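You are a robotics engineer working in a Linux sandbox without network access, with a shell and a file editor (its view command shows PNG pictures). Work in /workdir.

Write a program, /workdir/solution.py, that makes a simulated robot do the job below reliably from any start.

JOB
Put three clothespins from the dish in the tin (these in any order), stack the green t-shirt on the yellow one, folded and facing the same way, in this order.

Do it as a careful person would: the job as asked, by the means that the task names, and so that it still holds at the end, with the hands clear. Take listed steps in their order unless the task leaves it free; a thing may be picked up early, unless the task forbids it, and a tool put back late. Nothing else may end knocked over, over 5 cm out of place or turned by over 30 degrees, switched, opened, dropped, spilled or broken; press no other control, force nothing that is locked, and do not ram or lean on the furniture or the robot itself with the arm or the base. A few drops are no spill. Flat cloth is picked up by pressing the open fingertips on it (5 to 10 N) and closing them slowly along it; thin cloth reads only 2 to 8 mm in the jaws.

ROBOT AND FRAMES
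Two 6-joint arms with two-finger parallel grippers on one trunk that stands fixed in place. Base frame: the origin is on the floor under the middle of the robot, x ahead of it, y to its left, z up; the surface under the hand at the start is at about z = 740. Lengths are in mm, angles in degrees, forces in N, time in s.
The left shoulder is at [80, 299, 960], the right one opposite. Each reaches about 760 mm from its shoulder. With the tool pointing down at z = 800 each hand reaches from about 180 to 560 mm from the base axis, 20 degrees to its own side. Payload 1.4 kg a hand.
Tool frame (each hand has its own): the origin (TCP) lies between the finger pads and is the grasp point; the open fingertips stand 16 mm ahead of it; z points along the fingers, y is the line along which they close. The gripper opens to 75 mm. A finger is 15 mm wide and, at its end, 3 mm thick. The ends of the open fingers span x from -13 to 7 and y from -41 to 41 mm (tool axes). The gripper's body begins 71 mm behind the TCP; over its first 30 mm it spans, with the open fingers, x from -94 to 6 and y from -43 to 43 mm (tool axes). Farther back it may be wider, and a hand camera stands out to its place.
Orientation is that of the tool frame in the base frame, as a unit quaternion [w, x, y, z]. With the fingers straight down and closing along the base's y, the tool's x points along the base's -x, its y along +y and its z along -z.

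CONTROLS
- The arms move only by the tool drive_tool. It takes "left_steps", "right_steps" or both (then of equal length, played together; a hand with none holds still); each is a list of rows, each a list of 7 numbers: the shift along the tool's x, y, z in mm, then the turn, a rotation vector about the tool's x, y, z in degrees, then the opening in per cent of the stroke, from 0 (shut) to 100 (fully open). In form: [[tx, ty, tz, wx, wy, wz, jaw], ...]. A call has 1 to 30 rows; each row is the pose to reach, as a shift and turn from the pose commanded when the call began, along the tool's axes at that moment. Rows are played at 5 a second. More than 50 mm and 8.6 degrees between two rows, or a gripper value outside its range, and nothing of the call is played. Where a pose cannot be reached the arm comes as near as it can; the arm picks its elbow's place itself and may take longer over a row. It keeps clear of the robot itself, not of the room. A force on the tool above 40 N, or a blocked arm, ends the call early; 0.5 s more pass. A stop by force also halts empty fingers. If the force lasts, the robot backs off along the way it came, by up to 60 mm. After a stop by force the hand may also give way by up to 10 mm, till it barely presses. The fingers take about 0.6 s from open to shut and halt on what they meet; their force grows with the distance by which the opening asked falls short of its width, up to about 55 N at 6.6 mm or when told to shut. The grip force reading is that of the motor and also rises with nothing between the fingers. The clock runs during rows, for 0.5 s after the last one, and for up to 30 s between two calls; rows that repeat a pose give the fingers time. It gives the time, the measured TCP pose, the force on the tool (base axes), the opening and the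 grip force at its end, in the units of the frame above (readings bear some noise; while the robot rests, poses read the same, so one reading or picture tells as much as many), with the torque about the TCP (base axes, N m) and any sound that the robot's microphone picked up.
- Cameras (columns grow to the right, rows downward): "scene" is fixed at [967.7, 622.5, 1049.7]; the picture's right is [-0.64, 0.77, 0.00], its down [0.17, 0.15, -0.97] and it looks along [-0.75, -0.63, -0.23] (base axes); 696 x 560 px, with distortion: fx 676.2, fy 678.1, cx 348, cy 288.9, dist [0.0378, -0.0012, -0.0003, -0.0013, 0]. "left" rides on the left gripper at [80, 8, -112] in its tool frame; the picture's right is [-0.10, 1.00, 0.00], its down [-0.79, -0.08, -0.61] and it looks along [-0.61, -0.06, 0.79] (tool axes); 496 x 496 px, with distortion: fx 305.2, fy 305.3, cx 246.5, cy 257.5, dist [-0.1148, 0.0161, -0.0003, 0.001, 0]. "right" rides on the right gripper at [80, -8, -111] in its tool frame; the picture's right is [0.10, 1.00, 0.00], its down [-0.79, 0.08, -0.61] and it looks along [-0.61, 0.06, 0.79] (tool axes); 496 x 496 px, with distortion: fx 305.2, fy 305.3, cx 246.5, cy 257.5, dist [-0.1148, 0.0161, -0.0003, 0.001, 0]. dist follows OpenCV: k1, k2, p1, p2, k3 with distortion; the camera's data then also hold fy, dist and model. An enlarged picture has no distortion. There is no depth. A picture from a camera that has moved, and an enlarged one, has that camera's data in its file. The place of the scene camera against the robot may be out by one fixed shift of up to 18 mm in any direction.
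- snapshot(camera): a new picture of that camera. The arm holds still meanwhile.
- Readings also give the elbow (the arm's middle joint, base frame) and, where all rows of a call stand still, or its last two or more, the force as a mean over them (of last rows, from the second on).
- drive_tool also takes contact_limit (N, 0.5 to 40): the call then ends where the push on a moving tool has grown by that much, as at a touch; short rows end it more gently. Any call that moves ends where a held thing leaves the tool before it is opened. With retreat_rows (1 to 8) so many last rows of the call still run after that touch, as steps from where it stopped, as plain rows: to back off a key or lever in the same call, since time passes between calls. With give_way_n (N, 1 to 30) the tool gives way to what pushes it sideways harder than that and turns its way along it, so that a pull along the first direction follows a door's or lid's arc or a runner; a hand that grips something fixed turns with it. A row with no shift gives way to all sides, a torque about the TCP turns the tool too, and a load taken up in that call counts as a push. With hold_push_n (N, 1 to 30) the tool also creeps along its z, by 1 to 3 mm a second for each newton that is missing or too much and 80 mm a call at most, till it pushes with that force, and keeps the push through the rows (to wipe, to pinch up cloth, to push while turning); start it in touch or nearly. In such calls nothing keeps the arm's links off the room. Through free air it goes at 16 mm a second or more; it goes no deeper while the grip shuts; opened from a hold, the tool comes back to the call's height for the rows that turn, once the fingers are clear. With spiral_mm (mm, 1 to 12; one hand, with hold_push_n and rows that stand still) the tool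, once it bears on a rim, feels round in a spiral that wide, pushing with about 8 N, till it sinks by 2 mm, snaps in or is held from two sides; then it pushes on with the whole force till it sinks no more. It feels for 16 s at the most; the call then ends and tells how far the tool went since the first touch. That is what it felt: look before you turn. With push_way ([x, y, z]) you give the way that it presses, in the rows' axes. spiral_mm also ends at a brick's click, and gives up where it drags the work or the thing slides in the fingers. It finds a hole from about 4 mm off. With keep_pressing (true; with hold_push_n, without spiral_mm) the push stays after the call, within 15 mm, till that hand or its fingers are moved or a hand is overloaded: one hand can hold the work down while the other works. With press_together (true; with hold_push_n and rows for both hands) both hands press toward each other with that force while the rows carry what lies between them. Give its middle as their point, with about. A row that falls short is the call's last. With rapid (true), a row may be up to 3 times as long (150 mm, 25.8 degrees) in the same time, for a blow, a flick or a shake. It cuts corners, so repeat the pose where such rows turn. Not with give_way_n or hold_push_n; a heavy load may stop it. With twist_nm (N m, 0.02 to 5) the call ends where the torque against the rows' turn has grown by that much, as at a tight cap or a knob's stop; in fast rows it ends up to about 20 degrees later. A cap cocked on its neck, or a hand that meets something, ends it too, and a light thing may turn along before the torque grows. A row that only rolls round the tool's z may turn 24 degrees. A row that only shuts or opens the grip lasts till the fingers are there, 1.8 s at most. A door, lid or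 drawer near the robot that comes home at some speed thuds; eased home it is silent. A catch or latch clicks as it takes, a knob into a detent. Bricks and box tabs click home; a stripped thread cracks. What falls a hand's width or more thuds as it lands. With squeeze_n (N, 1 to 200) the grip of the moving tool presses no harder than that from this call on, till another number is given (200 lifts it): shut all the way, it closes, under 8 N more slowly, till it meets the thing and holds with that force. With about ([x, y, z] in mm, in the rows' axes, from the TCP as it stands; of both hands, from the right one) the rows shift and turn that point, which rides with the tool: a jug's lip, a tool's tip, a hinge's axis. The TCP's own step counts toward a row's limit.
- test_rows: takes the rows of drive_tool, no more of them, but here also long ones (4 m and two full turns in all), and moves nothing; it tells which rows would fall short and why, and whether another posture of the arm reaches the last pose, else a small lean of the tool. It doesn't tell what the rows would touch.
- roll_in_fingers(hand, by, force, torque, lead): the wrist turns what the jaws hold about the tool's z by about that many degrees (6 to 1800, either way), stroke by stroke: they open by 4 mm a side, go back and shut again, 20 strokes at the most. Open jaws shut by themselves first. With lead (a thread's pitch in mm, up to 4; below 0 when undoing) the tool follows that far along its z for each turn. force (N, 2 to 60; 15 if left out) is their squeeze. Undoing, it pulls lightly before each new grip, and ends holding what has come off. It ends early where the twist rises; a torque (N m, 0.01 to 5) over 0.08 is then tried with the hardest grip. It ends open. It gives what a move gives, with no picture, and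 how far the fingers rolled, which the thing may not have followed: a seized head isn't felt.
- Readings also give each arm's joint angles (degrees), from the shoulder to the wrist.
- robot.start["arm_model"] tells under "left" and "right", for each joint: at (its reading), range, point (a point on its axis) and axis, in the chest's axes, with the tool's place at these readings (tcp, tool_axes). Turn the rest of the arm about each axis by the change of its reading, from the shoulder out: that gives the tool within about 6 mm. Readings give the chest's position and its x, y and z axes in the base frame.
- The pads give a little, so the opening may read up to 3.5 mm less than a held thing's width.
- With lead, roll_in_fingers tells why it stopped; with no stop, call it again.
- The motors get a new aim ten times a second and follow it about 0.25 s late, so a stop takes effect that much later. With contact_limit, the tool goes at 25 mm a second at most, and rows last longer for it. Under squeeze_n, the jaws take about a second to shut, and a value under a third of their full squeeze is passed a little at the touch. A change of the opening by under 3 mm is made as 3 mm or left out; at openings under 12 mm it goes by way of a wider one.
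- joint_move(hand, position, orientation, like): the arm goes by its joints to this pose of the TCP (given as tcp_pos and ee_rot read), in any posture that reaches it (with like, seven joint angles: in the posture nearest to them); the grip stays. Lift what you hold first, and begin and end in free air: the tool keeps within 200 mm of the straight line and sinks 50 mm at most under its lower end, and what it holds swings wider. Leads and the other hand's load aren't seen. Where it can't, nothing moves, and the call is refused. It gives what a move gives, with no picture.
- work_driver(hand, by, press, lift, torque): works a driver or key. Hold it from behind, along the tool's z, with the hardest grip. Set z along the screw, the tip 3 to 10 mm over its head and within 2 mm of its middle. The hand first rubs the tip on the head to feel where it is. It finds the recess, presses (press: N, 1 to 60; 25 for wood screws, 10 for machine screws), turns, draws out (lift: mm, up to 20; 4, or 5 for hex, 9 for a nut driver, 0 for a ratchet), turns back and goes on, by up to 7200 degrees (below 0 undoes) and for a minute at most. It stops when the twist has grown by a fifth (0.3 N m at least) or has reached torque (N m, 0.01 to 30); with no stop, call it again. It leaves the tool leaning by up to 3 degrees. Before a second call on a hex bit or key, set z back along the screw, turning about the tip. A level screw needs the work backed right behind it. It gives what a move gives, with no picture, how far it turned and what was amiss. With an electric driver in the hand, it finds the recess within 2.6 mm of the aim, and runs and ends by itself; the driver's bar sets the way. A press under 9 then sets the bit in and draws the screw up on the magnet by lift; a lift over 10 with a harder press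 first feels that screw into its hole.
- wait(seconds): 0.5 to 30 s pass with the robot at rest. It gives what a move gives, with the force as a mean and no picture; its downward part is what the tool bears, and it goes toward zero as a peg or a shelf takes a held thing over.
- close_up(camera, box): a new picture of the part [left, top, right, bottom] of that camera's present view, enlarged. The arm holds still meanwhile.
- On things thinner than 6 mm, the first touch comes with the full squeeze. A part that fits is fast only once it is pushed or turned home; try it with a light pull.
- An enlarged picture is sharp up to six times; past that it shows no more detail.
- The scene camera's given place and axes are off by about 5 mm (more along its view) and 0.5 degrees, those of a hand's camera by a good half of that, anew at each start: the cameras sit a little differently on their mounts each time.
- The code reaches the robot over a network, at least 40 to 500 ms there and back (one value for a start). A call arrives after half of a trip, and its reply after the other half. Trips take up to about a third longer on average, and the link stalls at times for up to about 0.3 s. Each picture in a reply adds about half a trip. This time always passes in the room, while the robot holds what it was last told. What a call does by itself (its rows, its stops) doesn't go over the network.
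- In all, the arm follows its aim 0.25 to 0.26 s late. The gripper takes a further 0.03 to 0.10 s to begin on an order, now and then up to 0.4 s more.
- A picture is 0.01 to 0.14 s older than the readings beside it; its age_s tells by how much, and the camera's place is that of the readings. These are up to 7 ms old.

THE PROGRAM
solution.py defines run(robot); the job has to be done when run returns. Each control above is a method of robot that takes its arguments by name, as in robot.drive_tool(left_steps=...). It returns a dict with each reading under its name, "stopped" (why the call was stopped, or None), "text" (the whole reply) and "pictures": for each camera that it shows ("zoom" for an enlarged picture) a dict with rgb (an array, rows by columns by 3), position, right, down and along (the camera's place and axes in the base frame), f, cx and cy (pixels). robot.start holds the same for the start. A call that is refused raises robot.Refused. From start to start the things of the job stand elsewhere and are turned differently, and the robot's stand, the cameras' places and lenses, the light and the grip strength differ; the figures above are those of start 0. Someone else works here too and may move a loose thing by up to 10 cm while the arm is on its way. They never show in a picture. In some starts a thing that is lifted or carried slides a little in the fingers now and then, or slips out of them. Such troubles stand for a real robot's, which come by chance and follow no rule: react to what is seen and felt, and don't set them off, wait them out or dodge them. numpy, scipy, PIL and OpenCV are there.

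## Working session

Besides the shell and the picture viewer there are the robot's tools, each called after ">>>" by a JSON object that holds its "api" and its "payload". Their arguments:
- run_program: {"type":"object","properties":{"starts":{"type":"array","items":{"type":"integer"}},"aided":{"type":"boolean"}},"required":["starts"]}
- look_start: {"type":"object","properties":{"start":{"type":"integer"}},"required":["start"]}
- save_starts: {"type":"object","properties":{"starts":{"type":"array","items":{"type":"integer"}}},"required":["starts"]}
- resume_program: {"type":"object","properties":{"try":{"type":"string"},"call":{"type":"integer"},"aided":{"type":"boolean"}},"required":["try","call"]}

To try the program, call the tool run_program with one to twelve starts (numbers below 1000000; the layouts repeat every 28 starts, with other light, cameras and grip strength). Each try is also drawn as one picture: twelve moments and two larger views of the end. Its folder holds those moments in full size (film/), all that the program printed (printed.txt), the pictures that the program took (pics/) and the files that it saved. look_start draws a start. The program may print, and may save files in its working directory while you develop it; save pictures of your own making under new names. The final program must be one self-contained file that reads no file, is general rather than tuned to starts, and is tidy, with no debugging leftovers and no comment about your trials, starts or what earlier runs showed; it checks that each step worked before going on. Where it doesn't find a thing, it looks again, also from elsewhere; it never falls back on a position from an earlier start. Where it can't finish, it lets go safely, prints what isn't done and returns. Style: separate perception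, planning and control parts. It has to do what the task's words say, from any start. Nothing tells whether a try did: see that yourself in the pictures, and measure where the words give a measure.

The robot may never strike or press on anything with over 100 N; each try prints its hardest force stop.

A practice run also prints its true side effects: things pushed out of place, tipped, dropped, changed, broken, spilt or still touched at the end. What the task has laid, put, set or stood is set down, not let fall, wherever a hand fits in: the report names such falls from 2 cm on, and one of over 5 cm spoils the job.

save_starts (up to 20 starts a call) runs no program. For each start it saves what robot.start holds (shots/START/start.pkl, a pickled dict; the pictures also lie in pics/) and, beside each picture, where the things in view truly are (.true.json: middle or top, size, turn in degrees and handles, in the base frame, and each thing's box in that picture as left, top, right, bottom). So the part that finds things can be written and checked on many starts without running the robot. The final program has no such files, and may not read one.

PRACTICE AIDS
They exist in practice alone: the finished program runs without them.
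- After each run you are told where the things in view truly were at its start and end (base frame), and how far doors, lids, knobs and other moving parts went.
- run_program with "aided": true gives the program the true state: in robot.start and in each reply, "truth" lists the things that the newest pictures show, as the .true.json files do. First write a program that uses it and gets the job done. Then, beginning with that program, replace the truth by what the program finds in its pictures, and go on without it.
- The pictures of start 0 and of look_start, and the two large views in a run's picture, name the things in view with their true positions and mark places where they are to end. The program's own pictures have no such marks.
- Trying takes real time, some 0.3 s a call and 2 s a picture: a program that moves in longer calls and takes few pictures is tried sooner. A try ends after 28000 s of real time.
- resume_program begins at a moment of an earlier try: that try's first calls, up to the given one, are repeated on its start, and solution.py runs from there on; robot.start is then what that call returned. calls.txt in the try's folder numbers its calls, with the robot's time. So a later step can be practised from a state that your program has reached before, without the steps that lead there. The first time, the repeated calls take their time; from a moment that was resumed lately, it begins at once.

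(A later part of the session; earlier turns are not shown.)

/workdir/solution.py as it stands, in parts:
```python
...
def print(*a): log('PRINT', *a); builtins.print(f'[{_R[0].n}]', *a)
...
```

>>> {"api": "run_program", "payload": {"starts": [58,62,70,45,47,49,51,53,54,55,36,41], "aided": true}}

```text
start 58: the program ran to its end; ended at 163 s after 94 calls; force stops 0; side effects: none; picture: runs/032_start58/film.png
truly, at the start (base frame, mm): clothespin middle [611.0, 236.0, 752.0], turned -110.0 degrees; wash tin top [376.0, 273.0, 744.0], turned -86.0 degrees; clothespin middle [562.0, 254.0, 752.0], turned -110.0 degrees; clothespin middle [513.0, 271.0, 752.0], turned -110.0 degrees; green t-shirt middle [493.0, -11.0, 772.0], its own corners (two of the hem, then the upper outer ends) [[414.0, -16.0, 741.0], [486.0, -7.0, 741.0], [542.0, -109.0, 741.0], [438.0, 66.0, 741.0]], the middle of its top edge [577.0, -33.0, 745.0], 20% lying open; tin middle [376.0, 273.0, 762.0], turned -86.0 degrees; folded yellow t-shirt middle [442.0, -362.0, 771.0], turned -90.0 degrees
truly, at the end (base frame, mm): clothespin middle [370.0, 303.0, 752.0], turned 8.0 degrees; clothespin middle [378.0, 245.0, 752.0], turned -177.0 degrees; green t-shirt middle [493.0, -11.0, 772.0], its own corners (two of the hem, then the upper outer ends) [[414.0, -16.0, 741.0], [486.0, -7.0, 741.0], [542.0, -109.0, 741.0], [438.0, 66.0, 741.0]], the middle of its top edge [577.0, -33.0, 745.0], 20% lying open; folded yellow t-shirt middle [442.0, -362.0, 771.0], turned -90.0 degrees; tin middle [376.0, 273.0, 762.0], turned -86.0 degrees; folded blue t-shirt middle [441.0, -359.0, 750.0], turned -92.0 degrees; dish middle [583.0, 246.0, 744.0], turned -110.0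 degrees
[70] Trying again: a clothespin is not where it was.

start 62: the program ran to its end; ended at 122 s after 74 calls; force stops 0; side effects: none; picture: runs/032_start62/film.png
truly, at the start (base frame, mm): clothespin middle [519.0, 342.0, 752.0], turned -95.0 degrees; wash tin top [389.0, 347.0, 744.0], turned -91.0 degrees; clothespin middle [571.0, 338.0, 752.0], turned -95.0 degrees; clothespin middle [623.0, 333.0, 752.0], turned -95.0 degrees; green t-shirt middle [490.0, 93.0, 775.0], its own corners (two of the hem, then the upper outer ends) [[497.0, 137.0, 741.0], [517.0, 87.0, 742.0], [499.0, -23.0, 741.0], [432.0, 132.0, 741.0]], the middle of its top edge [489.0, 63.0, 797.0], 18% lying open; tin middle [389.0, 347.0, 762.0], turned -91.0 degrees; folded yellow t-shirt middle [433.0, -295.0, 771.0], turned -89.0 degrees; folded blue t-shirt middle [432.0, -292.0, 750.0], turned -91.0 degrees
truly, at the end (base frame, mm): clothespin middle [386.0, 319.0, 752.0], turned 178.0 degrees; clothespin middle [388.0, 376.0, 752.0], turned -1.0 degrees; clothespin middle [397.0, 348.0, 752.0], turned -1.0 degrees; green t-shirt middle [490.0, 93.0, 775.0], its own corners (two of the hem, then the upper outer ends) [[497.0, 137.0, 741.0], [517.0, 87.0, 742.0], [499.0, -23.0, 741.0], [432.0, 132.0, 741.0]], the middle of its top edge [489.0, 63.0, 797.0], 18% lying open; tin middle [389.0, 347.0, 762.0], turned -91.0 degrees; folded yellow t-shirt middle [433.0, -295.0, 771.0], turned -89.0 degrees; folded blue t-shirt middle [432.0, -292.0, 750.0], turned -91.0 degrees; dish middle [581.0, 336.0, 744.0], turned -95.0 degrees

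start 70: the program ran to its end; ended at 146 s after 75 calls; force stops 0; side effects: none; picture: runs/032_start70/film.png
truly, at the start (base frame, mm): clothespin middle [514.0, 254.0, 752.0], turned -95.0 degrees; wash tin top [376.0, 232.0, 744.0], turned -63.0 degrees; clothespin middle [566.0, 250.0, 752.0], turned -95.0 degrees; clothespin middle [618.0, 245.0, 752.0], turned -95.0 degrees; green t-shirt middle [490.0, -33.0, 775.0], its own corners (two of the hem, then the upper outer ends) [[483.0, -77.0, 741.0], [463.0, -27.0, 742.0], [481.0, 82.0, 741.0], [548.0, -73.0, 741.0]], the middle of its top edge [491.0, -4.0, 796.0], 18% lying open; tin middle [376.0, 232.0, 762.0], turned -63.0 degrees; dish middle [566.0, 250.0, 744.0], turned -95.0 degrees
truly, at the end (base frame, mm): clothespin middle [365.0, 256.0, 752.0], turned 27.0 degrees; clothespin middle [374.0, 230.0, 752.0], turned 26.0 degrees; green t-shirt middle [490.0, -33.0, 775.0], its own corners (two of the hem, then the upper outer ends) [[483.0, -77.0, 741.0], [463.0, -27.0, 742.0], [481.0, 82.0, 741.0], [548.0, -73.0, 741.0]], the middle of its top edge [491.0, -4.0, 796.0], 18% lying open; folded yellow t-shirt middle [433.0, -395.0, 771.0], turned -89.0 degrees; folded blue t-shirt middle [431.0, -392.0, 750.0], turned -91.0 degrees; tin middle [376.0, 232.0, 762.0], turned -63.0 degrees; dish middle [568.0, 250.0, 744.0], turned -95.0 degrees

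start 45: the program ran to its end; ended at 122 s after 74 calls; force stops 0; side effects: none; picture: runs/032_start45/film.png
truly, at the start (base frame, mm): clothespin middle [515.0, 261.0, 752.0], turned -112.0 degrees; wash tin top [387.0, 285.0, 744.0], turned -89.0 degrees; clothespin middle [563.0, 242.0, 752.0], turned -112.0 degrees; clothespin middle [612.0, 222.0, 752.0], turned -112.0 degrees; green t-shirt middle [487.0, -29.0, 772.0], its own corners (two of the hem, then the upper outer ends) [[566.0, -25.0, 741.0], [494.0, -34.0, 741.0], [438.0, 69.0, 741.0], [542.0, -106.0, 741.0]], the middle of its top edge [403.0, -7.0, 745.0], 21% lying open; tin middle [387.0, 285.0, 762.0], turned -89.0 degrees; dish middle [563.0, 242.0, 744.0], turned -112.0 degrees
truly, at the end (base frame, mm): clothespin middle [379.0, 317.0, 752.0], turned -180.0 degrees; wash tin top [387.0, 285.0, 744.0], turned -89.0 degrees; clothespin middle [385.0, 262.0, 752.0], turned -180.0 degrees; clothespin middle [384.0, 290.0, 752.0], turned 2.0 degrees; green t-shirt middle [487.0, -29.0, 772.0], its own corners (two of the hem, then the upper outer ends) [[566.0, -25.0, 741.0], [494.0, -34.0, 741.0], [438.0, 69.0, 741.0], [542.0, -106.0, 741.0]], the middle of its top edge [403.0, -7.0, 745.0], 21% lying open; folded yellow t-shirt middle [430.0, -394.0, 771.0], turned -90.0 degrees; tin middle [387.0, 285.0, 762.0], turned -89.0 degrees; folded blue t-shirt middle [428.0, -391.0, 750.0], turned -92.0 degrees; dish middle [569.0, 238.0, 744.0], turned -111.0 degrees

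start 47: the program ran to its end; ended at 157 s after 74 calls; force stops 0; side effects: none; picture: runs/032_start47/film.png
truly, at the start (base frame, mm): clothespin middle [615.0, 293.0, 752.0], turned -90.0 degrees; wash tin top [379.0, 233.0, 744.0], turned -94.0 degrees; clothespin middle [511.0, 293.0, 752.0], turned -90.0 degrees; clothespin middle [563.0, 293.0, 752.0], turned -90.0 degrees; green t-shirt middle [487.0, -29.0, 772.0], its own corners (two of the hem, then the upper outer ends) [[566.0, -25.0, 741.0], [494.0, -34.0, 741.0], [438.0, 69.0, 741.0], [542.0, -106.0, 741.0]], the middle of its top edge [403.0, -7.0, 745.0], 21% lying open; tin middle [379.0, 233.0, 762.0], turned -94.0 degrees; dish middle [563.0, 293.0, 744.0], turned -90.0 degrees; folded yellow t-shirt middle [444.0, -356.0, 771.0], turned -95.0 degrees
truly, at the end (base frame, mm): clothespin middle [373.0, 205.0, 752.0], turned -5.0 degrees; clothespin middle [379.0, 232.0, 752.0], turned -2.0 degrees; green t-shirt middle [487.0, -29.0, 772.0], its own corners (two of the hem, then the upper outer ends) [[566.0, -25.0, 741.0], [494.0, -34.0, 741.0], [438.0, 69.0, 741.0], [542.0, -106.0, 741.0]], the middle of its top edge [403.0, -7.0, 745.0], 21% lying open; folded yellow t-shirt middle [444.0, -356.0, 771.0], turned -95.0 degrees; tin middle [379.0, 233.0, 762.0], turned -94.0 degrees; folded blue t-shirt middle [442.0, -358.0, 750.0], turned -98.0 degrees; dish middle [572.0, 294.0, 744.0], turned -90.0 degrees

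start 49: the program ran to its end; ended at 135 s after 77 calls; force stops 0; side effects: none; picture: runs/032_start49/film.png
truly, at the start (base frame, mm): clothespin middle [560.0, 303.0, 752.0], turned -67.0 degrees; wash tin top [383.0, 300.0, 744.0], turned -91.0 degrees; clothespin middle [608.0, 324.0, 752.0], turned -67.0 degrees; clothespin middle [513.0, 283.0, 752.0], turned -67.0 degrees; green t-shirt middle [490.0, -33.0, 775.0], its own corners (two of the hem, then the upper outer ends) [[483.0, -77.0, 741.0], [463.0, -27.0, 742.0], [481.0, 82.0, 741.0], [548.0, -73.0, 741.0]], the middle of its top edge [491.0, -4.0, 796.0], 18% lying open; tin middle [383.0, 300.0, 762.0], turned -91.0 degrees; dish middle [560.0, 303.0, 744.0], turned -67.0 degrees
truly, at the end (base frame, mm): clothespin middle [381.0, 274.0, 752.0], turned -4.0 degrees; clothespin middle [383.0, 328.0, 752.0], turned 179.0 degrees; clothespin middle [384.0, 300.0, 752.0], turned 179.0 degrees; green t-shirt middle [490.0, -33.0, 775.0], its own corners (two of the hem, then the upper outer ends) [[483.0, -77.0, 741.0], [463.0, -27.0, 742.0], [481.0, 82.0, 741.0], [548.0, -73.0, 741.0]], the middle of its top edge [491.0, -4.0, 796.0], 18% lying open; tin middle [383.0, 300.0, 762.0], turned -91.0 degrees; folded yellow t-shirt middle [438.0, -376.0, 771.0], turned -92.0 degrees; folded blue t-shirt middle [436.0, -374.0, 750.0], turned -94.0 degrees; dish middle [573.0, 309.0, 744.0], turned -67.0 degrees

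start 51: the program ran to its end; ended at 130 s after 74 calls; force stops 0; side effects: none; picture: runs/032_start51/film.png
truly, at the start (base frame, mm): clothespin middle [465.0, 382.0, 752.0], turned -91.0 degrees; wash tin top [323.0, 449.0, 744.0], turned -93.0 degrees; clothespin middle [517.0, 381.0, 752.0], turned -91.0 degrees; clothespin middle [569.0, 380.0, 752.0], turned -91.0 degrees; green t-shirt middle [440.0, 143.0, 775.0], its own corners (two of the hem, then the upper outer ends) [[447.0, 187.0, 741.0], [467.0, 137.0, 742.0], [450.0, 27.0, 741.0], [382.0, 182.0, 741.0]], the middle of its top edge [439.0, 113.0, 797.0], 18% lying open; tin middle [323.0, 449.0, 762.0], turned -93.0 degrees; dish middle [517.0, 381.0, 744.0], turned -91.0 degrees; folded yellow t-shirt middle [400.0, -287.0, 771.0], turned -90.0 degrees; folded blue t-shirt middle [398.0, -285.0, 750.0], turned -93.0 degrees
truly, at the end (base frame, mm): clothespin middle [319.0, 414.0, 752.0], turned 177.0 degrees; wash tin top [323.0, 449.0, 744.0], turned -93.0 degrees; clothespin middle [324.0, 473.0, 752.0], turned 178.0 degrees; clothespin middle [323.0, 445.0, 752.0], turned -2.0 degrees; green t-shirt middle [440.0, 143.0, 775.0], its own corners (two of the hem, then the upper outer ends) [[447.0, 187.0, 741.0], [467.0, 137.0, 742.0], [450.0, 27.0, 741.0], [382.0, 182.0, 741.0]], the middle of its top edge [439.0, 113.0, 797.0], 18% lying open; tin middle [323.0, 449.0, 762.0], turned -93.0 degrees; folded yellow t-shirt middle [400.0, -287.0, 771.0], turned -90.0 degrees; folded blue t-shirt middle [398.0, -285.0, 750.0], turned -93.0 degrees; dish middle [535.0, 380.0, 744.0], turned -91.0 degrees

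start 53: the program ran to its end; ended at 127 s after 74 calls; force stops 0; side effects: none; picture: runs/032_start53/film.png
truly, at the start (base frame, mm): clothespin middle [597.0, 246.0, 752.0], turned -97.0 degrees; wash tin top [384.0, 299.0, 744.0], turned -90.0 degrees; clothespin middle [545.0, 252.0, 752.0], turned -97.0 degrees; clothespin middle [493.0, 258.0, 752.0], turned -97.0 degrees; green t-shirt middle [487.0, -29.0, 772.0], its own corners (two of the hem, then the upper outer ends) [[566.0, -25.0, 741.0], [494.0, -34.0, 741.0], [438.0, 69.0, 741.0], [542.0, -106.0, 741.0]], the middle of its top edge [403.0, -7.0, 745.0], 21% lying open; tin middle [384.0, 299.0, 762.0], turned -90.0 degrees; dish middle [545.0, 252.0, 744.0], turned -97.0 degrees; folded yellow t-shirt middle [428.0, -360.0, 771.0], turned -89.0 degrees; folded blue t-shirt middle [427.0, -357.0, 750.0], turned -91.0 degrees
truly, at the end (base frame, mm): clothespin middle [386.0, 268.0, 752.0], turned 180.0 degrees; clothespin middle [386.0, 326.0, 752.0], turned 176.0 degrees; clothespin middle [387.0, 297.0, 752.0], turned -177.0 degrees; green t-shirt middle [487.0, -29.0, 772.0], its own corners (two of the hem, then the upper outer ends) [[566.0, -25.0, 741.0], [494.0, -34.0, 741.0], [438.0, 69.0, 741.0], [542.0, -106.0, 741.0]], the middle of its top edge [403.0, -7.0, 745.0], 21% lying open; folded yellow t-shirt middle [428.0, -360.0, 771.0], turned -89.0 degrees; tin middle [384.0, 299.0, 762.0], turned -90.0 degrees; folded blue t-shirt middle [427.0, -357.0, 750.0], turned -91.0 degrees; dish middle [545.0, 252.0, 744.0], turned -97.0 degrees

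start 54: the program ran to its end; ended at 164 s after 92 calls; force stops 0; side effects: none; picture: runs/032_start54/film.png
truly, at the start (base frame, mm): clothespin middle [619.0, 155.0, 752.0], turned -86.0 degrees; wash tin top [367.0, 168.0, 744.0], turned -93.0 degrees; clothespin middle [515.0, 147.0, 752.0], turned -86.0 degrees; clothespin middle [567.0, 151.0, 752.0], turned -86.0 degrees; green t-shirt middle [490.0, -133.0, 775.0], its own corners (two of the hem, then the upper outer ends) [[483.0, -177.0, 741.0], [463.0, -127.0, 742.0], [480.0, -17.0, 741.0], [548.0, -173.0, 741.0]], the middle of its top edge [491.0, -103.0, 796.0], 18% lying open; tin middle [367.0, 168.0, 762.0], turned -93.0 degrees; dish middle [567.0, 151.0, 744.0], turned -86.0 degrees
truly, at the end (base frame, mm): clothespin middle [362.0, 142.0, 752.0], turned -4.0 degrees; clothespin middle [369.0, 194.0, 752.0], turned 178.0 degrees; clothespin middle [375.0, 167.0, 752.0], turned 176.0 degrees; green t-shirt middle [490.0, -133.0, 775.0], its own corners (two of the hem, then the upper outer ends) [[483.0, -177.0, 741.0], [463.0, -127.0, 742.0], [480.0, -17.0, 741.0], [548.0, -173.0, 741.0]], the middle of its top edge [491.0, -103.0, 796.0], 18% lying open; folded yellow t-shirt middle [436.0, -471.0, 771.0], turned -83.0 degrees; folded blue t-shirt middle [436.0, -463.0, 750.0], turned -85.0 degrees; tin middle [367.0, 168.0, 762.0], turned -93.0 degrees; dish middle [574.0, 153.0, 744.0], turned -86.0 degrees
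[31] Trying again: a move was stopped: stopped in row 5 (left hand): the held thing left the tool; the commanded pose is now the measured one.

start 55: the program ran to its end; ended at 184 s after 97 calls; force stops 0; side effects: none; picture: runs/032_start55/film.png
truly, at the start (base frame, mm): clothespin middle [564.0, 241.0, 752.0], turned -93.0 degrees; wash tin top [377.0, 235.0, 744.0], turned -79.0 degrees; clothespin middle [616.0, 238.0, 752.0], turned -93.0 degrees; clothespin middle [512.0, 244.0, 752.0], turned -93.0 degrees; green t-shirt middle [487.0, -29.0, 772.0], its own corners (two of the hem, then the upper outer ends) [[566.0, -25.0, 741.0], [494.0, -34.0, 741.0], [438.0, 69.0, 741.0], [542.0, -106.0, 741.0]], the middle of its top edge [403.0, -7.0, 745.0], 21% lying open; tin middle [377.0, 235.0, 762.0], turned -79.0 degrees; dish middle [564.0, 241.0, 744.0], turned -93.0 degrees; folded yellow t-shirt middle [449.0, -362.0, 771.0], turned -104.0 degrees; folded blue t-shirt middle [448.0, -360.0, 750.0], turned -107.0 degrees
truly, at the end (base frame, mm): clothespin middle [369.0, 263.0, 752.0], turned 11.0 degrees; green t-shirt middle [487.0, -29.0, 772.0], its own corners (two of the hem, then the upper outer ends) [[566.0, -25.0, 741.0], [494.0, -34.0, 741.0], [438.0, 69.0, 741.0], [542.0, -106.0, 741.0]], the middle of its top edge [403.0, -7.0, 745.0], 21% lying open; folded yellow t-shirt middle [449.0, -362.0, 771.0], turned -104.0 degrees; tin middle [377.0, 235.0, 762.0], turned -79.0 degrees; folded blue t-shirt middle [448.0, -360.0, 750.0], turned -107.0 degrees; dish middle [564.0, 241.0, 744.0], turned -93.0 degrees

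start 36: the program ran to its end; ended at 141 s after 81 calls; force stops 0; side effects: none; picture: runs/032_start36/film.png
truly, at the start (base frame, mm): clothespin middle [605.0, 312.0, 752.0], turned -89.0 degrees; wash tin top [372.0, 250.0, 744.0], turned -69.0 degrees; clothespin middle [501.0, 311.0, 752.0], turned -89.0 degrees; clothespin middle [553.0, 312.0, 752.0], turned -89.0 degrees; green t-shirt middle [487.0, -29.0, 772.0], its own corners (two of the hem, then the upper outer ends) [[566.0, -25.0, 741.0], [494.0, -34.0, 741.0], [438.0, 69.0, 741.0], [542.0, -106.0, 741.0]], the middle of its top edge [403.0, -7.0, 745.0], 21% lying open; tin middle [372.0, 250.0, 762.0], turned -69.0 degrees; dish middle [553.0, 312.0, 744.0], turned -89.0 degrees
truly, at the end (base frame, mm): clothespin middle [360.0, 272.0, 752.0], turned -160.0 degrees; wash tin top [372.0, 250.0, 744.0], turned -69.0 degrees; clothespin middle [382.0, 219.0, 752.0], turned -163.0 degrees; clothespin middle [371.0, 248.0, 752.0], turned -158.0 degrees; green t-shirt middle [487.0, -29.0, 772.0], its own corners (two of the hem, then the upper outer ends) [[566.0, -25.0, 741.0], [494.0, -34.0, 741.0], [438.0, 69.0, 741.0], [542.0, -106.0, 741.0]], the middle of its top edge [403.0, -7.0, 745.0], 21% lying open; folded yellow t-shirt middle [430.0, -401.0, 771.0], turned -90.0 degrees; folded blue t-shirt middle [429.0, -398.0, 750.0], turned -92.0 degrees; tin middle [372.0, 250.0, 762.0], turned -69.0 degrees; dish middle [571.0, 310.0, 744.0], turned -90.0 degrees

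start 41: the program ran to its end; ended at 155 s after 74 calls; force stops 0; side effects: none; picture: runs/032_start41/film.png
truly, at the start (base frame, mm): clothespin middle [505.0, 314.0, 752.0], turned -102.0 degrees; wash tin top [380.0, 301.0, 744.0], turned -98.0 degrees; clothespin middle [556.0, 302.0, 752.0], turned -102.0 degrees; clothespin middle [607.0, 291.0, 752.0], turned -102.0 degrees; green t-shirt middle [487.0, -29.0, 772.0], its own corners (two of the hem, then the upper outer ends) [[566.0, -25.0, 741.0], [494.0, -34.0, 741.0], [438.0, 69.0, 741.0], [542.0, -106.0, 741.0]], the middle of its top edge [403.0, -7.0, 745.0], 21% lying open; tin middle [380.0, 301.0, 762.0], turned -98.0 degrees; dish middle [556.0, 302.0, 744.0], turned -102.0 degrees
truly, at the end (base frame, mm): clothespin middle [378.0, 277.0, 752.0], turned 171.0 degrees; clothespin middle [386.0, 329.0, 752.0], turned 170.0 degrees; clothespin middle [382.0, 303.0, 752.0], turned -9.0 degrees; green t-shirt middle [487.0, -29.0, 772.0], its own corners (two of the hem, then the upper outer ends) [[566.0, -25.0, 741.0], [494.0, -34.0, 741.0], [438.0, 69.0, 741.0], [542.0, -106.0, 741.0]], the middle of its top edge [403.0, -7.0, 745.0], 21% lying open; folded yellow t-shirt middle [441.0, -400.0, 771.0], turned -84.0 degrees; tin middle [380.0, 301.0, 762.0], turned -98.0 degrees; folded blue t-shirt middle [442.0, -393.0, 750.0], turned -87.0 degrees; dish middle [571.0, 298.0, 744.0], turned -102.0 degrees
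```

```bash
cd /workdir; for s in 58 62 70 45 47 49 51 53 54 55 36 41; do echo "== $s: $(grep -E "^(CLOSE|INSIDE|PRINT)" runs/032_start$s/log.txt | cut -c1-40 | tr '\n' ';')"; done; echo; sed -n 14,200p runs/032_start58/log.txt | grep -vE "^FIT" | cut -c1-200 | head -70
```

```text
== 58: INSIDE 0.0;CLOSE [0. 0.] lean 0;INSIDE 1.19;CLOSE [0.2 1.6] lean 0;INSIDE 2.31;PRINT Trying again: a clothespin is not ;INSIDE 2.34;CLOSE [-11.2  -0.2] lean 12;INSIDE 3.82;
== 62: INSIDE 0.0;CLOSE [1.5 0.5] lean 0;INSIDE 1.19;CLOSE [0. 0.] lean 0;INSIDE 2.46;CLOSE [-0.7  0.2] lean 12;INSIDE 3.99;
== 70: INSIDE 0.0;CLOSE [-0.5 -1.1] lean 0;INSIDE 1.02;CLOSE [-0.6  0.9] lean 0;INSIDE 2.4;CLOSE [0. 0.] lean 10;INSIDE 3.69;
== 45: INSIDE 0.0;CLOSE [ 1.5 -0.5] lean 0;INSIDE 1.12;CLOSE [0. 0.] lean 0;INSIDE 2.17;CLOSE [-1.  -1.9] lean 8;INSIDE 3.66;
== 47: INSIDE 0.0;CLOSE [-1.  -0.4] lean 0;INSIDE 1.13;CLOSE [-0.  -2.6] lean 0;INSIDE 2.33;CLOSE [0. 0.] lean 10;INSIDE 3.66;
== 49: INSIDE 0.0;CLOSE [ 1.4 -1.6] lean 0;INSIDE 1.08;CLOSE [-0.1  1.4] lean 0;INSIDE 2.24;CLOSE [-0.  -1.2] lean 6;INSIDE 3.59;
== 51: INSIDE 0.0;CLOSE [-0.2 -0.1] lean 0;INSIDE 1.05;CLOSE [1.2 0. ] lean 0;INSIDE 2.3;CLOSE [0. 0.] lean 0;INSIDE 3.41;
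== 53: INSIDE 0.0;CLOSE [-1.  -0.1] lean 0;INSIDE 1.06;CLOSE [-0.2  0.2] lean 0;INSIDE 2.3;CLOSE [0. 0.] lean 6;INSIDE 3.61;
== 54: INSIDE 0.0;CLOSE [-0.1 -0.6] lean 0;PRINT Trying again: a move was stopped: ;INSIDE 0.0;CLOSE [ 1.4 -2.1] lean 0;INSIDE 1.16;CLOSE [ 1.2 -1.6] lean 2;INSIDE 2.38;CLOSE [-1.3 -2. ] lean 12;INSIDE 3.87;
== 55: INSIDE 0.0;CLOSE [-1.4  0.6] lean 0;INSIDE 0.98;CLOSE [0. 0.] lean 0;INSIDE 2.17;CLOSE [-1.8  1.2] lean 12;INSIDE 3.62;
== 36: INSIDE 0.0;CLOSE [0.1 1.9] lean 0;INSIDE 1.08;CLOSE [-3.   1.7] lean 0;INSIDE 2.45;CLOSE [1.5 3.4] lean 10;INSIDE 3.78;
== 41: INSIDE 0.0;CLOSE [ 0.9 -0.1] lean 0;INSIDE 0.98;CLOSE [0. 0.] lean 0;INSIDE 2.19;CLOSE [-0.8  1.7] lean 8;INSIDE 3.39;

#19 t=38.7 real=106 view_over/view_from r6 L [333. 274. 965.] w75.0 F3 
INSIDE 0.0
#21 t=41.9 real=109 view_over/view_from r7 L [539. 257. 966.] w75.0 F11 
PINS [(array([555.1, 268.6]), 70), (array([611.4, 248.7]), 70), (array([666.5, 229.6]), 69)] [([611.0, 236.0, 752.0], -110.0), ([562.0, 254.0, 752.0], -110.0), ([513.0, 271.0, 752.0], -110.0)]
#23 t=45.2 real=112 aim_at/pins_from r12 L [580. 299. 857.] w75.0 F9 
PINS [(array([630.5, 246.4]), 71), (array([522.7, 285.3]), 71), (array([576.5, 265.9]), 71)] [([611.0, 236.0, 752.0], -110.0), ([562.0, 254.0, 752.0], -110.0), ([513.0, 271.0, 752.0], -110.0)]
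#25 t=51.2 real=122 aim_at/aim_closely r25 L [578. 267. 855.] w75.0 F6 
#26 t=52.6 real=124 aim_closely/pins_from r4 L [576. 268. 810.] w75.0 F2 
PINS [(array([557.2, 238.3]), 70)] [([611.0, 236.0, 752.0], -110.0), ([562.0, 254.0, 752.0], -110.0), ([513.0, 271.0, 752.0], -110.0)]
CLOSE [0. 0.] lean 0
#28 t=53.8 real=126 do/pick_up r1 L [577. 267. 793.] w40.0 F1 
#29 t=55.2 real=127 do/pick_up r4 L [577. 268. 766.] w40.0 F10 
#30 t=57.5 real=130 do/pick_up r8 L [576. 269. 767.] w15.0 F4 
PLACE [-27.   4.] 763.0 0
#31 t=61.5 real=136 do/pick_up r16 L [576. 267. 801.] w15.0 F10 
#32 t=64.3 real=139 do/pick_up r11 L [376. 300. 841.] w15.0 F4 
#34 t=68.2 real=146 put_in/find_tin r8 L [380. 342. 950.] w15.0 F3 
#36 t=70.5 real=149 put_in/find_tin r7 L [330. 272. 949.] w15.0 F3 
#38 t=72.8 real=154 put_in/find_tin r7 L [385. 201. 949.] w15.0 F5 
PLACE [-27. -18.] 763.0 -22.0
#40 t=77.5 real=161 do/put_in r11 L [354. 300. 784.] w15.0 F1 
#41 t=78.8 real=163 do/put_in r3 L [354. 299. 764.] w15.0 F1 
#42 t=80.7 real=165 do/put_in r6 L [351. 298. 864.] w26.0 F2 
#43 t=82.6 real=166 view_over/view_from r6 L [330. 271. 965.] w74.5 F3 
INSIDE 1.19
#45 t=86.0 real=171 view_over/view_from r7 L [536. 254. 966.] w74.5 F11 
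PINS [(array([559.1, 267.7]), 70), (array([670.3, 228.4]), 68)] [([371.0, 298.0, 752.0], 3.0), ([519.0, 270.0, 752.0], -110.0), ([616.0, 234.0, 752.0], -110.0)]
#47 t=89.3 real=174 aim_at/pins_from r12 L [570. 297. 856.] w74.5 F6 
PINS [(array([635.6, 244.2]), 70), (array([529.3, 283.2]), 70)] [([371.0, 298.0, 752.0], 3.0), ([519.0, 270.0, 752.0], -110.0), ([616.0, 234.0, 752.0], -110.0)]
#49 t=91.1 real=176 aim_at/pins_from r4 L [539. 312. 853.] w74.5 F8 
PINS [(array([598.4, 240.5]), 70), (array([503.5, 276.3]), 70)] [([371.0, 298.0, 752.0], 3.0), ([519.0, 270.0, 752.0], -110.0), ([616.0, 234.0, 752.0], -110.0)]
#51 t=92.8 real=178 aim_at/pins_from r4 L [512. 306. 854.] w74.5 F4 
PINS [(array([628.3, 242. ]), 68), (array([525.8, 280.4]), 70)] [([371.0, 298.0, 752.0], 3.0), ([519.0, 270.0, 752.0], -110.0), ([616.0, 234.0, 752.0], -110.0)]
#53 t=94.0 real=180 aim_at/aim_closely r1 L [525. 281. 855.] w74.5 F2 
#54 t=95.5 real=181 aim_closely/pins_from r4 L [525. 280. 810.] w74.5 F2 
PINS [(array([630.5, 242. ]), 68), (array([526., 282.]), 70)] [([371.0, 298.0, 752.0], 3.0), ([519.0, 270.0, 752.0], -110.0), ([616.0, 234.0, 752.0], -110.0)]
CLOSE [0.2 1.6] lean 0
#56 t=97.1 real=183 do/pick_up r1 L [526. 282. 792.] w39.5 F1 
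#57 t=98.6 real=184 do/pick_up r4 L [526. 282. 764.] w39.5 F10 
#58 t=100.9 real=187 do/pick_up r8 L [524. 282. 765.] w15.1 F4 
PLACE [27.  4.] 763.0 0
#59 t=103.6 real=209 do/pick_up r10 L [528. 283. 800.] w15.0 F4 
#60 t=106.2 real=245 do/pick_up r10 L [378. 245. 839.] w15.0 F2 
PLACE [27.   9.5] 763.0 5.5
#62 t=108.8 real=253 do/put_in r4 L [390. 244. 784.] w15.0 F1 
#63 t=110.0 real=254 do/put_in r3 L [389. 244. 764.] w15.0 F1 
#64 t=111.9 real=256 do/put_in r6 L [389. 244. 862.] w26.0 F3 
#65 t=113.8 real=257 view_over/view_from r6 L [338. 269. 964.] w74.8 F2 
INSIDE 2.31
#67 t=117.0 real=260 view_over/view_from r7 L [533. 254. 966.] w74.8 F10 
PINS [(array([666.5, 225.8]), 69)] [([371.0, 298.0, 752.0], 3.0), ([378.0, 245.0, 752.0], -177.0), ([620.0, 231.0, 752.0], -110.0)]
#69 t=121.3 real=263 aim_at/pins_from r17 L [650. 200. 863.] w74.8 F6 
PINS [] [([371.0, 298.0, 752.0], 3.0), ([378.0, 245.0, 752.0], -177.0), ([620.0, 231.0, 752.0], -110.0)]
PRINT Trying again: a clothespin is not where it was.
#71 t=122.8 real=266 do/back_off r3 L [650. 199. 898.] w74.8 F5 R [ 300. -429. 1002.] w75.0 F2 
#72 t=126.9 real=270 view_over/view_from r17 L [330. 274. 965.] w74.8 F3 
INSIDE 2.34
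#74 t=129.7 real=273 view_over/view_from r4 L [330. 274. 965.] w74.8 F2 
PINS [(array([369.8, 299.4]), 3), (array([378.3, 244.3]), 4), (array([615.4, 234.1]), 69)] [([371.0, 298.0, 752.0], 3.0), ([378.0, 245.0, 752.0], -177.0), ([620.0, 231.0, 752.0], -110.0)]
#76 t=134.0 real=276 aim_at/pins_from r17 L [602. 208. 856.] w74.8 F4 
PINS [(array([628.4, 213.7]), 70)] [([371.0, 298.0, 752.0], 3.0), ([378.0, 245.0, 752.0], -177.0), ([620.0, 231.0, 752.0], -110.0)]
#78 t=135.4 real=279 aim_at/aim_closely r2 L [613. 216. 854.] w74.8 F9 
#79 t=136.9 real=280 aim_closely/pins_from r4 L [617. 215. 813.] w74.8 F2 
PINS [(array([617.2, 213.5]), 70)] [([371.0, 298.0, 752.0], 3.0), ([378.0, 245.0, 752.0], -177.0), ([620.0, 231.0, 752.0], -110.0)]
CLOSE [-11.2  -0.2] lean 12
#81 t=138.0 real=282 do/pick_up r1 L [616. 214. 796.] w39.8 F1 
#82 t=139.5 real=283 do/pick_up r4 L [615. 216. 774.] w39.8 F18 
#83 t=141.7 real=293 do/pick_up r8 L [616. 216. 776.] w17.0 F3 
PLACE [-0.  4.] 766.0 0
#84 t=145.6 real=307 do/pick_up r16 L [613. 215. 808.] w17.0 F9 
```

```bash
cd /workdir && sed -n 14,60p runs/032_start55/log.txt | grep -vE "^FIT" | cut -c1-220; echo; sed -n 14,200p runs/032_start54/log.txt | grep -vE "^FIT" | cut -c1-130 | head -50
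```

```text
#19 t=44.0 real=102 view_over/view_from r6 L [333. 237. 966.] w75.0 F2 
INSIDE 0.0
#21 t=47.8 real=110 view_over/view_from r7 L [520. 247. 967.] w75.0 F5 
PINS [(array([513.8, 247.2]), 87), (array([564.8, 244.9]), 87), (array([615.3, 242.1]), 87)] [([564.0, 241.0, 752.0], -93.0), ([616.0, 238.0, 752.0], -93.0), ([512.0, 244.0, 752.0], -93.0)]
#23 t=52.1 real=115 aim_at/pins_from r15 L [513. 218. 856.] w75.0 F2 
PINS [(array([619.3, 238.3]), 87), (array([566.8, 240.9]), 86), (array([515.9, 243.7]), 87)] [([564.0, 241.0, 752.0], -93.0), ([616.0, 238.0, 752.0], -93.0), ([512.0, 244.0, 752.0], -93.0)]
#25 t=53.6 real=118 aim_at/aim_closely r1 L [514. 243. 855.] w75.0 F4 
#26 t=55.2 real=120 aim_closely/pins_from r4 L [516. 244. 811.] w75.0 F1 
PINS [(array([617.3, 239.8]), 88), (array([514.6, 244.4]), 88)] [([564.0, 241.0, 752.0], -93.0), ([616.0, 238.0, 752.0], -93.0), ([512.0, 244.0, 752.0], -93.0)]
CLOSE [-1.4  0.6] lean 0
#28 t=57.2 real=122 do/pick_up r1 L [514. 245. 792.] w39.9 F1 
#29 t=58.9 real=123 do/pick_up r4 L [514. 245. 760.] w39.9 F2 
#30 t=61.3 real=126 do/pick_up r8 L [515. 245. 761.] w16.0 F3 
PLACE [-27.   4.] 763.0 0
#31 t=65.2 real=130 do/pick_up r15 L [514. 244. 795.] w16.0 F1 
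#32 t=67.9 real=132 do/pick_up r9 L [374. 266. 836.] w16.0 F2 
#34 t=70.0 real=135 view/view r0 
PLACE [-27.    0.5] 763.0 -3.5
#36 t=73.1 real=142 do/put_in r4 L [370. 264. 785.] w16.0 F1 
#37 t=74.6 real=144 do/put_in r3 L [370. 264. 764.] w16.0 F4 
#38 t=76.6 real=145 do/put_in r6 L [370. 262. 862.] w27.1 F2 
#39 t=78.6 real=147 view_over/view_from r6 L [334. 235. 963.] w74.8 F1 
#40 t=80.2 real=147 view_from/view r0 
INSIDE 0.98
#42 t=84.0 real=154 view_over/view_from r7 L [520. 244. 965.] w74.8 F9 
#43 t=85.7 real=155 view_from/view r0 
PINS [(array([564.7, 244.9]), 87), (array([615.5, 241.8]), 87)] [([369.0, 263.0, 752.0], 11.0), ([616.0, 238.0, 752.0], -93.0), ([564.0, 241.0, 752.0], -93.0)]
#45 t=90.0 real=159 aim_at/pins_from r15 L [563. 215. 856.] w74.8 F2 
#46 t=91.6 real=160 view/view r0 
PINS [(array([620.2, 239. ]), 87), (array([569.6, 241. ]), 87)] [([369.0, 263.0, 752.0], 11.0), ([616.0, 238.0, 752.0], -93.0), ([564.0, 241.0, 752.0], -93.0)]
CLOSE [0. 0.] lean 0
#48 t=93.3 real=163 do/pick_up r2 L [569. 241. 792.] w40.1 F2 
#49 t=94.9 real=164 do/pick_up r4 L [568. 241. 760.] w40.1 F3 
#50 t=97.4 real=168 do/pick_up r8 L [570. 241. 760.] w16.2 F10 
PLACE [27.  4.] 763.0 0
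#51 t=101.6 real=174 do/pick_up r17 L [569. 241. 795.] w16.0 F5 
#52 t=104.7 real=178 do/pick_up r11 L [385. 213. 839.] w16.0 F2 
#53 t=106.3 real=181 view/view r0 
PLACE [27.   0.5] 763.0 -3.5
#55 t=109.3 real=189 do/put_in r4 L [382. 211. 784.] w16.0 F1 
#56 t=110.7 real=191 do/put_in r3 L [382. 211. 764.] w16.0 F1 
#57 t=112.8 real=193 do/put_in r6 L [382. 212. 862.] w27.1 F1 
#58 t=114.8 real=194 view_over/view_from r6 L [336. 238. 962.] w74.5 F1 

#19 t=41.3 real=106 view_over/view_from r6 L [321. 171. 964.] w75.0 F3 
INSIDE 0.0
#21 t=45.0 real=114 view_over/view_from r8 L [520. 153. 968.] w75.0 F3 
PINS [(array([516.5, 150.2]), -87), (array([566.8, 153.7]), -86), (array([616.7, 157.2]), -86)] [([619.0, 155.0, 752.0], -86.0), (
#23 t=49.1 real=118 aim_at/pins_from r15 L [519. 121. 858.] w75.0 F3 
PINS [(array([620.6, 156. ]), -86), (array([569.7, 152.3]), -86), (array([517.3, 148.7]), -86)] [([619.0, 155.0, 752.0], -86.0), (
#25 t=50.5 real=121 aim_at/aim_closely r1 L [517. 148. 855.] w75.0 F10 
#26 t=52.0 real=122 aim_closely/pins_from r4 L [518. 148. 812.] w75.0 F2 
PINS [(array([621.5, 155.4]), -83), (array([517.2, 148.1]), -85)] [([619.0, 155.0, 752.0], -86.0), ([515.0, 147.0, 752.0], -86.0),
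CLOSE [-0.1 -0.6] lean 0
#28 t=53.9 real=125 do/pick_up r1 L [519. 149. 792.] w40.0 F1 
#29 t=55.4 real=126 do/pick_up r4 L [516. 149. 760.] w40.0 F6 
#30 t=57.7 real=128 do/pick_up r8 L [518. 148. 761.] w16.5 F4 
PLACE [-27.  -4.] 763.0 0
#31 t=59.9 real=131 do/pick_up r13 L [517. 147. 794.] w0.0 F3 stopped in row 5 (left hand): the held thing left the tool; the comm
PRINT Trying again: a move was stopped: stopped in row 5 (left hand): the held thing left the tool; the commanded pose is now the 
#32 t=61.7 real=132 do/back_off r5 L [517. 147. 899.] w30.0 F4 R [ 302. -534. 1002.] w75.0 F2 
#33 t=64.8 real=135 view_over/view_from r12 L [324. 171. 966.] w74.5 F3 
INSIDE 0.0
#35 t=67.2 real=141 view_over/make_room r1 R [ 299. -530.  999.] w75.0 F6 
#36 t=68.7 real=142 view_over/view_from r4 L [324. 174. 965.] w74.5 F2 
PINS [(array([515.2, 137.7]), -79), (array([568.3, 153.8]), -86), (array([619.9, 157.3]), -86)] [([621.0, 156.0, 752.0], -86.0), (
#38 t=72.4 real=145 aim_at/pins_from r13 L [519. 112. 858.] w74.5 F1 
PINS [(array([621.9, 156.4]), -86), (array([570.2, 153.1]), -87), (array([516.9, 137.2]), -79)] [([621.0, 156.0, 752.0], -86.0), (
#40 t=73.7 real=147 aim_at/aim_closely r1 L [516. 140. 858.] w74.5 F8 
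#41 t=75.2 real=148 aim_closely/pins_from r4 L [518. 140. 814.] w74.5 F2 
PINS [(array([623. , 154.9]), -85), (array([518.3, 135.2]), -79)] [([621.0, 156.0, 752.0], -86.0), ([516.0, 136.0, 752.0], -79.0),
CLOSE [ 1.4 -2.1] lean 0
#43 t=77.1 real=150 do/pick_up r1 L [518. 137. 796.] w39.5 F2 
#44 t=78.6 real=151 do/pick_up r4 L [519. 136. 762.] w39.5 F8 
#45 t=80.9 real=154 do/pick_up r8 L [518. 137. 762.] w16.0 F5 
PLACE [-27.  -4.] 763.0 0
#46 t=84.3 real=159 do/pick_up r13 L [516. 136. 797.] w16.0 F8 
#47 t=87.0 real=163 do/pick_up r10 L [364. 146. 838.] w16.0 F3 
PLACE [-27.   -2.5] 763.0 -1.5
#49 t=89.8 real=168 do/put_in r4 L [365. 146. 785.] w16.0 F1 
#50 t=91.1 real=170 do/put_in r3 L [366. 146. 764.] w16.0 F1 
#51 t=93.1 real=171 do/put_in r6 L [365. 145. 864.] w27.0 F2 
#52 t=95.0 real=172 view_over/view_from r6 L [321. 174. 965.] w75.0 F3 
INSIDE 1.16
#54 t=98.2 real=179 view_over/view_from r4 L [320. 173. 965.] w75.0 F1 
PINS [(array([362.3, 143.6]), -4), (array([569.2, 152. ]), -86), (array([620.8, 155.4]), -86)] [([362.0, 142.0, 752.0], -4.0), ([5
#56 t=102.3 real=184 aim_at/pins_from r15 L [565. 184. 858.] w75.0 F1 
PINS [(array([627.4, 157.5]), -86), (array([574., 154.]), -86)] [([362.0, 142.0, 752.0], -4.0), ([571.0, 152.0, 752.0], -86.0), ([
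#58 t=103.6 real=187 aim_at/aim_closely r1 L [571. 158. 856.] w75.0 F7 
#59 t=105.1 real=188 aim_closely/pins_from r4 L [567. 157. 810.] w75.0 F2 
PINS [(array([575.2, 152.4]), -86)] [([362.0, 142.0, 752.0], -4.0), ([571.0, 152.0, 752.0], -86.0), ([623.0, 156.0, 752.0], -86.0)
CLOSE [ 1.2 -1.6] lean 2
#61 t=106.4 real=189 do/pick_up r1 L [571. 155. 793.] w40.0 F3 
#62 t=107.9 real=191 do/pick_up r4 L [573. 154. 760.] w40.0 F1 
```

```bash
cd /workdir && cat src/30_ground.py; tools/mk.sh; wc solution.py; awk 'length>130' solution.py | wc -l; awk 'length>140' solution.py | cut -c1-100; python3 -m pyflakes solution.py 2>&1 | head
```

```text
# ----------------------------------------------------------------------------
# Perception: the shirt as seen from above
# ----------------------------------------------------------------------------

CELL = 2.0
GRID_ORIGIN = np.array([120.0, -660.0])
GRID = np.moveaxis(np.mgrid[0:410, 0:660], 0, -1) * CELL + GRID_ORIGIN


def grid_points(cells):
    """Places on the table of cells given as (column, row)."""
    return np.asarray(cells)[..., ::-1] * CELL + GRID_ORIGIN


def grid_cells(points):
    return ((np.asarray(points) - GRID_ORIGIN) / CELL)[..., ::-1]


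def grid_values(field, points):
    cells = np.round(grid_cells(points)).astype(int)
    return field[np.clip(cells[..., 1], 0, field.shape[0] - 1), np.clip(cells[..., 0], 0, field.shape[1] - 1)]


def from_above(view, image, z):
    """A picture or mask laid on the grid, as if all that it shows lay at one height."""
    points = np.dstack([GRID, np.full(GRID.shape[:2], z)])
    pixels = view.pixels(points).astype(np.float32)
    pixels[(points - view.position) @ view.frame[:, 2] < 30] = -9
    return cv2.remap(image.astype(np.float32), pixels[..., 0], pixels[..., 1], cv2.INTER_LINEAR)


def vote(views, masks, z):
    """For each cell of the grid, the share of the views that have it in each of their masks, and whether any shows it.

    The nearest cameras count the most.
    """
    votes, seen = 0, 0
    for view in views:
        layers = from_above(view, np.dstack([view.clear, *masks(view)]), z)
        weight = (layers[..., 0] > 0.99) * np.exp(-np.linalg.norm(GRID - view.position[:2], axis=-1) / 70)
        votes, seen = votes + weight * np.moveaxis(layers[..., 1:], -1, 0), seen + weight
    return votes / np.maximum(seen, 1e-30), seen > 0


def find_shirt(views, z):
    """The silhouette of the shirt on a level plane, or None."""
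    (cloth, emblem), seen = vote(views, shirt_masks, z)
    parts = blobs(grown(shrunk(cloth > 0.6, 2), 2), 1500)
    if not parts:
        return None
    mask = filled(shrunk(grown(parts[0], 2), 2))
    return Silhouette(mask, mask & (emblem > 0.5), ~seen)


class Silhouette:
    """The shirt on the grid, with its red print and the cells that no view showed."""

    def __init__(self, mask, emblem, unseen):
        self.mask, self.emblem, self.unseen = mask, emblem, unseen
        self.area = mask.sum() * CELL ** 2
        self.middle = GRID[mask].mean(0)
        self.outline = grid_points(outline_of(mask))
        inner, outer = (cv2.distanceTransform(np.uint8(part), cv2.DIST_L2, 5) for part in (mask, ~mask))
        self.depth = cv2.GaussianBlur((inner - outer) * CELL, (0, 0), 1.5).astype(float)

    def tip(self, direction):
        """The outline's farthest point in a direction."""
        return self.outline[(self.outline @ direction).argmax()]

    def inside(self, tip, distance):
        """The place that lies deepest in the cloth at some distance from a tip."""
        ring = tip + distance * np.array([heading(a) for a in range(0, 360, 5)])
        return ring[grid_values(self.depth, ring).argmax()]

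    def edge(self, start, way):
        """Where a line from a place on the shirt leaves it."""
        line = start + way * np.arange(300)[:, None]
        on_cloth = line[grid_values(self.mask, line)]
        if not len(on_cloth):
            raise Failure("the t-shirt does not lie as it should")
        return on_cloth[-1]

    def section(self, start, way):
        """The middle and the length of the shirt's cut along a line."""
        ends = [self.edge(start, way * side) for side in (1, -1)]
        return np.mean(ends, axis=0), float(np.linalg.norm(ends[0] - ends[1]))

    def distances(self, points):
        """How far inside of the outline some places lie."""
        return map_coordinates(self.depth, grid_cells(points).T[::-1], order=1, mode="nearest")

    def jutting(self, yaw):
        """How far the outline stands out, at the most, from the four sides of the oblong that it follows best."""
        def beyond(direction):
            out, sideways = ((GRID[self.mask] - self.middle) @ heading(direction + more) for more in (0, 90))
            places = np.linspace(*np.percentile(sideways, (6, 94)), 30)
            profile = [out[np.abs(sideways - place) < 3].max() for place in places]
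            return max(profile) - np.median(profile)

        return min(max(beyond(yaw + more + 90 * side) for side in range(4)) for more in range(-3, 4))

    def print_area(self):
        return self.emblem.sum() * CELL ** 2

    def shift_in(self, view, spot, z):
        """How far the outline round a spot lies from where it was, by a view from close by.

        A stretched arm sags, so that the table seems higher; a slanting view takes much of the shift for that.
        """
        rows, columns = np.nonzero(shirt_rim(view)[1])
        rays = view.rays(np.column_stack([columns, rows]))[::3] if len(rows) else np.zeros((0, 3))
        rays = rays[np.linalg.norm(view.hit(rays, z) - spot, axis=1) < 85]
        if len(rays) < 20:
            return np.zeros(3)
        shifts = np.moveaxis(np.mgrid[-30:31:2, -30:31:2], 0, -1).reshape(-1, 2).astype(float)
        play = np.interp(np.linalg.norm(spot - arm_base(view.hand)), (400, 650), (0.3, 1.5))
        fits = []
        for rise in range(-6, 25, 2):
            misfit = np.minimum(np.abs(grid_values(self.depth, view.hit(rays, z + rise) - shifts[:, None])), 14).mean(1)
            misfit += np.hypot(np.linalg.norm(shifts, axis=1), rise / play) / 12
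            fits.append((misfit.min(), *shifts[misfit.argmin()], rise))
        return np.array(min(fits)[1:])

    def box(self, yaw):
        """The box round the shirt, with small peaks left out."""
        axes = np.array([heading(yaw), heading(yaw + 90)])
        least, most = np.percentile(self.outline @ axes.T, (2, 98), axis=0)
        return Box((least + most) / 2 @ axes, yaw, most - least, None)


SHIRT_LENGTH = 425.0
HALF_SHIRT = np.array([(16, 0), (0, 55), (38, 152), (65, 222), (165, 192), (165, 152), (SHIRT_LENGTH, 146)], float)


def shirt_outline(spacing):
    """Evenly spaced points round the flat shirt, along and across from its collar."""
    corners = np.concatenate([HALF_SHIRT, HALF_SHIRT[::-1] * [1, -1]])
    lengths = np.append(0, np.cumsum(np.linalg.norm(np.diff(corners, axis=0), axis=1)))
    return np.column_stack([np.interp(np.arange(0, lengths[-1], spacing), lengths, part) for part in corners.T])


class Flat(namedtuple("Flat", "collar yaw")):
    """The place of a shirt that lies flat; yaw points from its collar to its hem."""

    OUTLINE = shirt_outline(15.0)

    def axes(self):
        return np.array([heading(self.yaw), heading(self.yaw + 90)])

    def place(self, along, across):
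        return self.collar + np.array([along, across]) @ self.axes()

    def outline(self):
        return self.collar + self.OUTLINE @ self.axes()

    def corner(self, shirt, part, side):
        """The tip of a sleeve or a corner of the hem, on the left (1) or the right (-1) side."""
        place, way = {"sleeve": ((80, 215), (-0.4, 1.0)), "hem": ((SHIRT_LENGTH, 146), (1.0, 0.8))}[part]
        distances = np.linalg.norm(shirt.outline - self.place(place[0], side * place[1]), axis=1)
        near = shirt.outline[distances < max(110, distances.min() + 10)]
        return near[(near @ (np.multiply(way, (1, side)) @ self.axes())).argmax()]


def fit_flat(shirt, start=0.0, yaws=range(0, 360, 20)):
    """The flat shirt whose outline, from a start below the collar on, fits a silhouette best, and its mean misfit."""
    part = Flat.OUTLINE[:, 0] >= start

    def misfit(x):
        return shirt.distances(Flat(x[:2], x[2]).outline()[part])

    fits = []
    for yaw in yaws:
        hem = shirt.tip(heading(yaw)) @ heading(yaw) - 10
        body = shirt.outline[shirt.outline @ heading(yaw) > hem - 120] @ heading(yaw + 90)
        collar = heading(yaw) * (hem - SHIRT_LENGTH) + heading(yaw + 90) * (body.min() + body.max()) / 2
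        x = least_squares(lambda x: soft(misfit(x), 8.0), [*collar, yaw], x_scale=[3, 3, 1], max_nfev=25).x
        fits.append((Flat(x[:2], wrap(x[2])), float(np.abs(misfit(x)).mean())))
    return min(fits, key=lambda fit: fit[1])


HALF_NECK = np.array([(13, 0), (12, 20), (7, 38), (1, 55), (10, 72), (20, 88), (30, 105)], float)


def find_neck(shirt, flat):
    """How far to the left of the outline's middle the neck lies; the two layers may have slid on each other."""
    shape = np.concatenate([HALF_NECK, HALF_NECK[1:] * [1, -1]])
    along, across = flat.axes()
    ahead = (shirt.tip(-along) - flat.collar) @ along

    def misfit(x):
        points = flat.place(*x[:2]) + shape @ [heading(flat.yaw + x[2]), heading(flat.yaw + x[2] + 90)]
        return np.append(soft(shirt.distances(points), 5.0), x[2] / 3)

    fits = (least_squares(misfit, [ahead, side, 0.0], bounds=([-np.inf, -55, -20], [np.inf, 55, 20]), max_nfev=25)
            for side in (-40, -20, 0, 20, 40))
    return float(min(fits, key=lambda fit: fit.cost).x[1])


# ----------------------------------------------------------------------------
# Perception: the shirt as it hangs
# ----------------------------------------------------------------------------

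def lowest_height(view, holder):
    """How far down the shirt hangs from a hand, by one view from the side; None if it is not in view."""
    across = np.append(normal_of(unit(holder[:2] - view.position[:2])), 0.0)
    drop, side = np.mgrid[0:640:3, -150:150:3]
    points = holder + side[..., None] * across - drop[..., None] * UP
    parts = blobs(sample(view, shirt_masks(view)[0], points), 60)
    return points[parts[0], 2].min() if parts else None


def lowest_corner(views, holder, height, depth):
    """The place some way above the lowest point of the hanging shirt, carved out by several views, or None."""
    offsets = np.moveaxis(np.mgrid[-140:140:4, -140:140:4, -64:100:4], 0, -1)
    points = at_height(holder, height) + offsets
    solid, seen = np.ones(points.shape[:3], bool), np.zeros(points.shape[:3], int)
    for view in views:
        clear = sample(view, view.clear, points)
        solid &= sample(view, grown(shirt_masks(view)[0], 3), points) | ~clear
        seen += clear
    cloud = points[solid & (seen == len(views))]
    if len(cloud) < 60:
        return None
    cloud = cloud[np.argsort(cloud[:, 2], kind="stable")]
    tip = cloud[5:25][np.linalg.norm(cloud[5:25, None] - cloud[:40], axis=-1).sum(1).argmin()]
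    near = cloud[(np.linalg.norm(cloud[:, :2] - tip[:2], axis=1) < 28) & (cloud[:, 2] < tip[2] + depth)]
    return at_height(near.mean(0), tip[2] + depth - 6)


  2027  12090 100647 solution.py
5
python3.13: No module named pyflakes
```

```bash
cd /workdir && python3 - <<'EOF'
import ast,re,collections
src=open('solution.py').read(); t=ast.parse(src)
names=collections.Counter(re.findall(r'[A-Za-z_]\w*',src))
for n in ast.walk(t):
    if isinstance(n,(ast.FunctionDef,ast.ClassDef)) and names[n.name]<2: print('unused',n.name)
    if isinstance(n,ast.Name) and isinstance(n.ctx,ast.Store) and names[n.id]<2: print('unused var',n.id)
    if isinstance(n,ast.Attribute) and isinstance(n.ctx,ast.Store) and names[n.attr]<2: print('unused attr',n.attr)
for k,l in enumerate(src.split('\n')):
    if len(l)>130: print(k+1,len(l),l.strip()[:60])
print(re.findall(r'\n{4,}',src).__len__(), 'triple blanks')
EOF
grep -nE "open\(|pickle|truth|imwrite|start [0-9]|trial" solution.py; grep -n '"grey"' solution.py
```

```text
unused attr residual
872 134 (max(abs(box.size[0] / 2 - along - PRINT_BELOW_COLLAR) / 25,
1072 137 return {"right": Wish(spot, unit(scene.pile.middle - spot), 
1159 131 pinch = plan_pinch(hand, Wish(spot, -bed.axes()[0], 80, 30.0
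1426 131 arms.move({hand: [shifted(goal, UP * height) for height in (
1762 136 arms.move({hand: [arms.step(hand, UP * dz, max(arms.opening(
0 triple blanks
266:            "grey": lambda: (red > -0.19) & (red < 0.03) & (blue > 0.085) & (light > 0.4),
```

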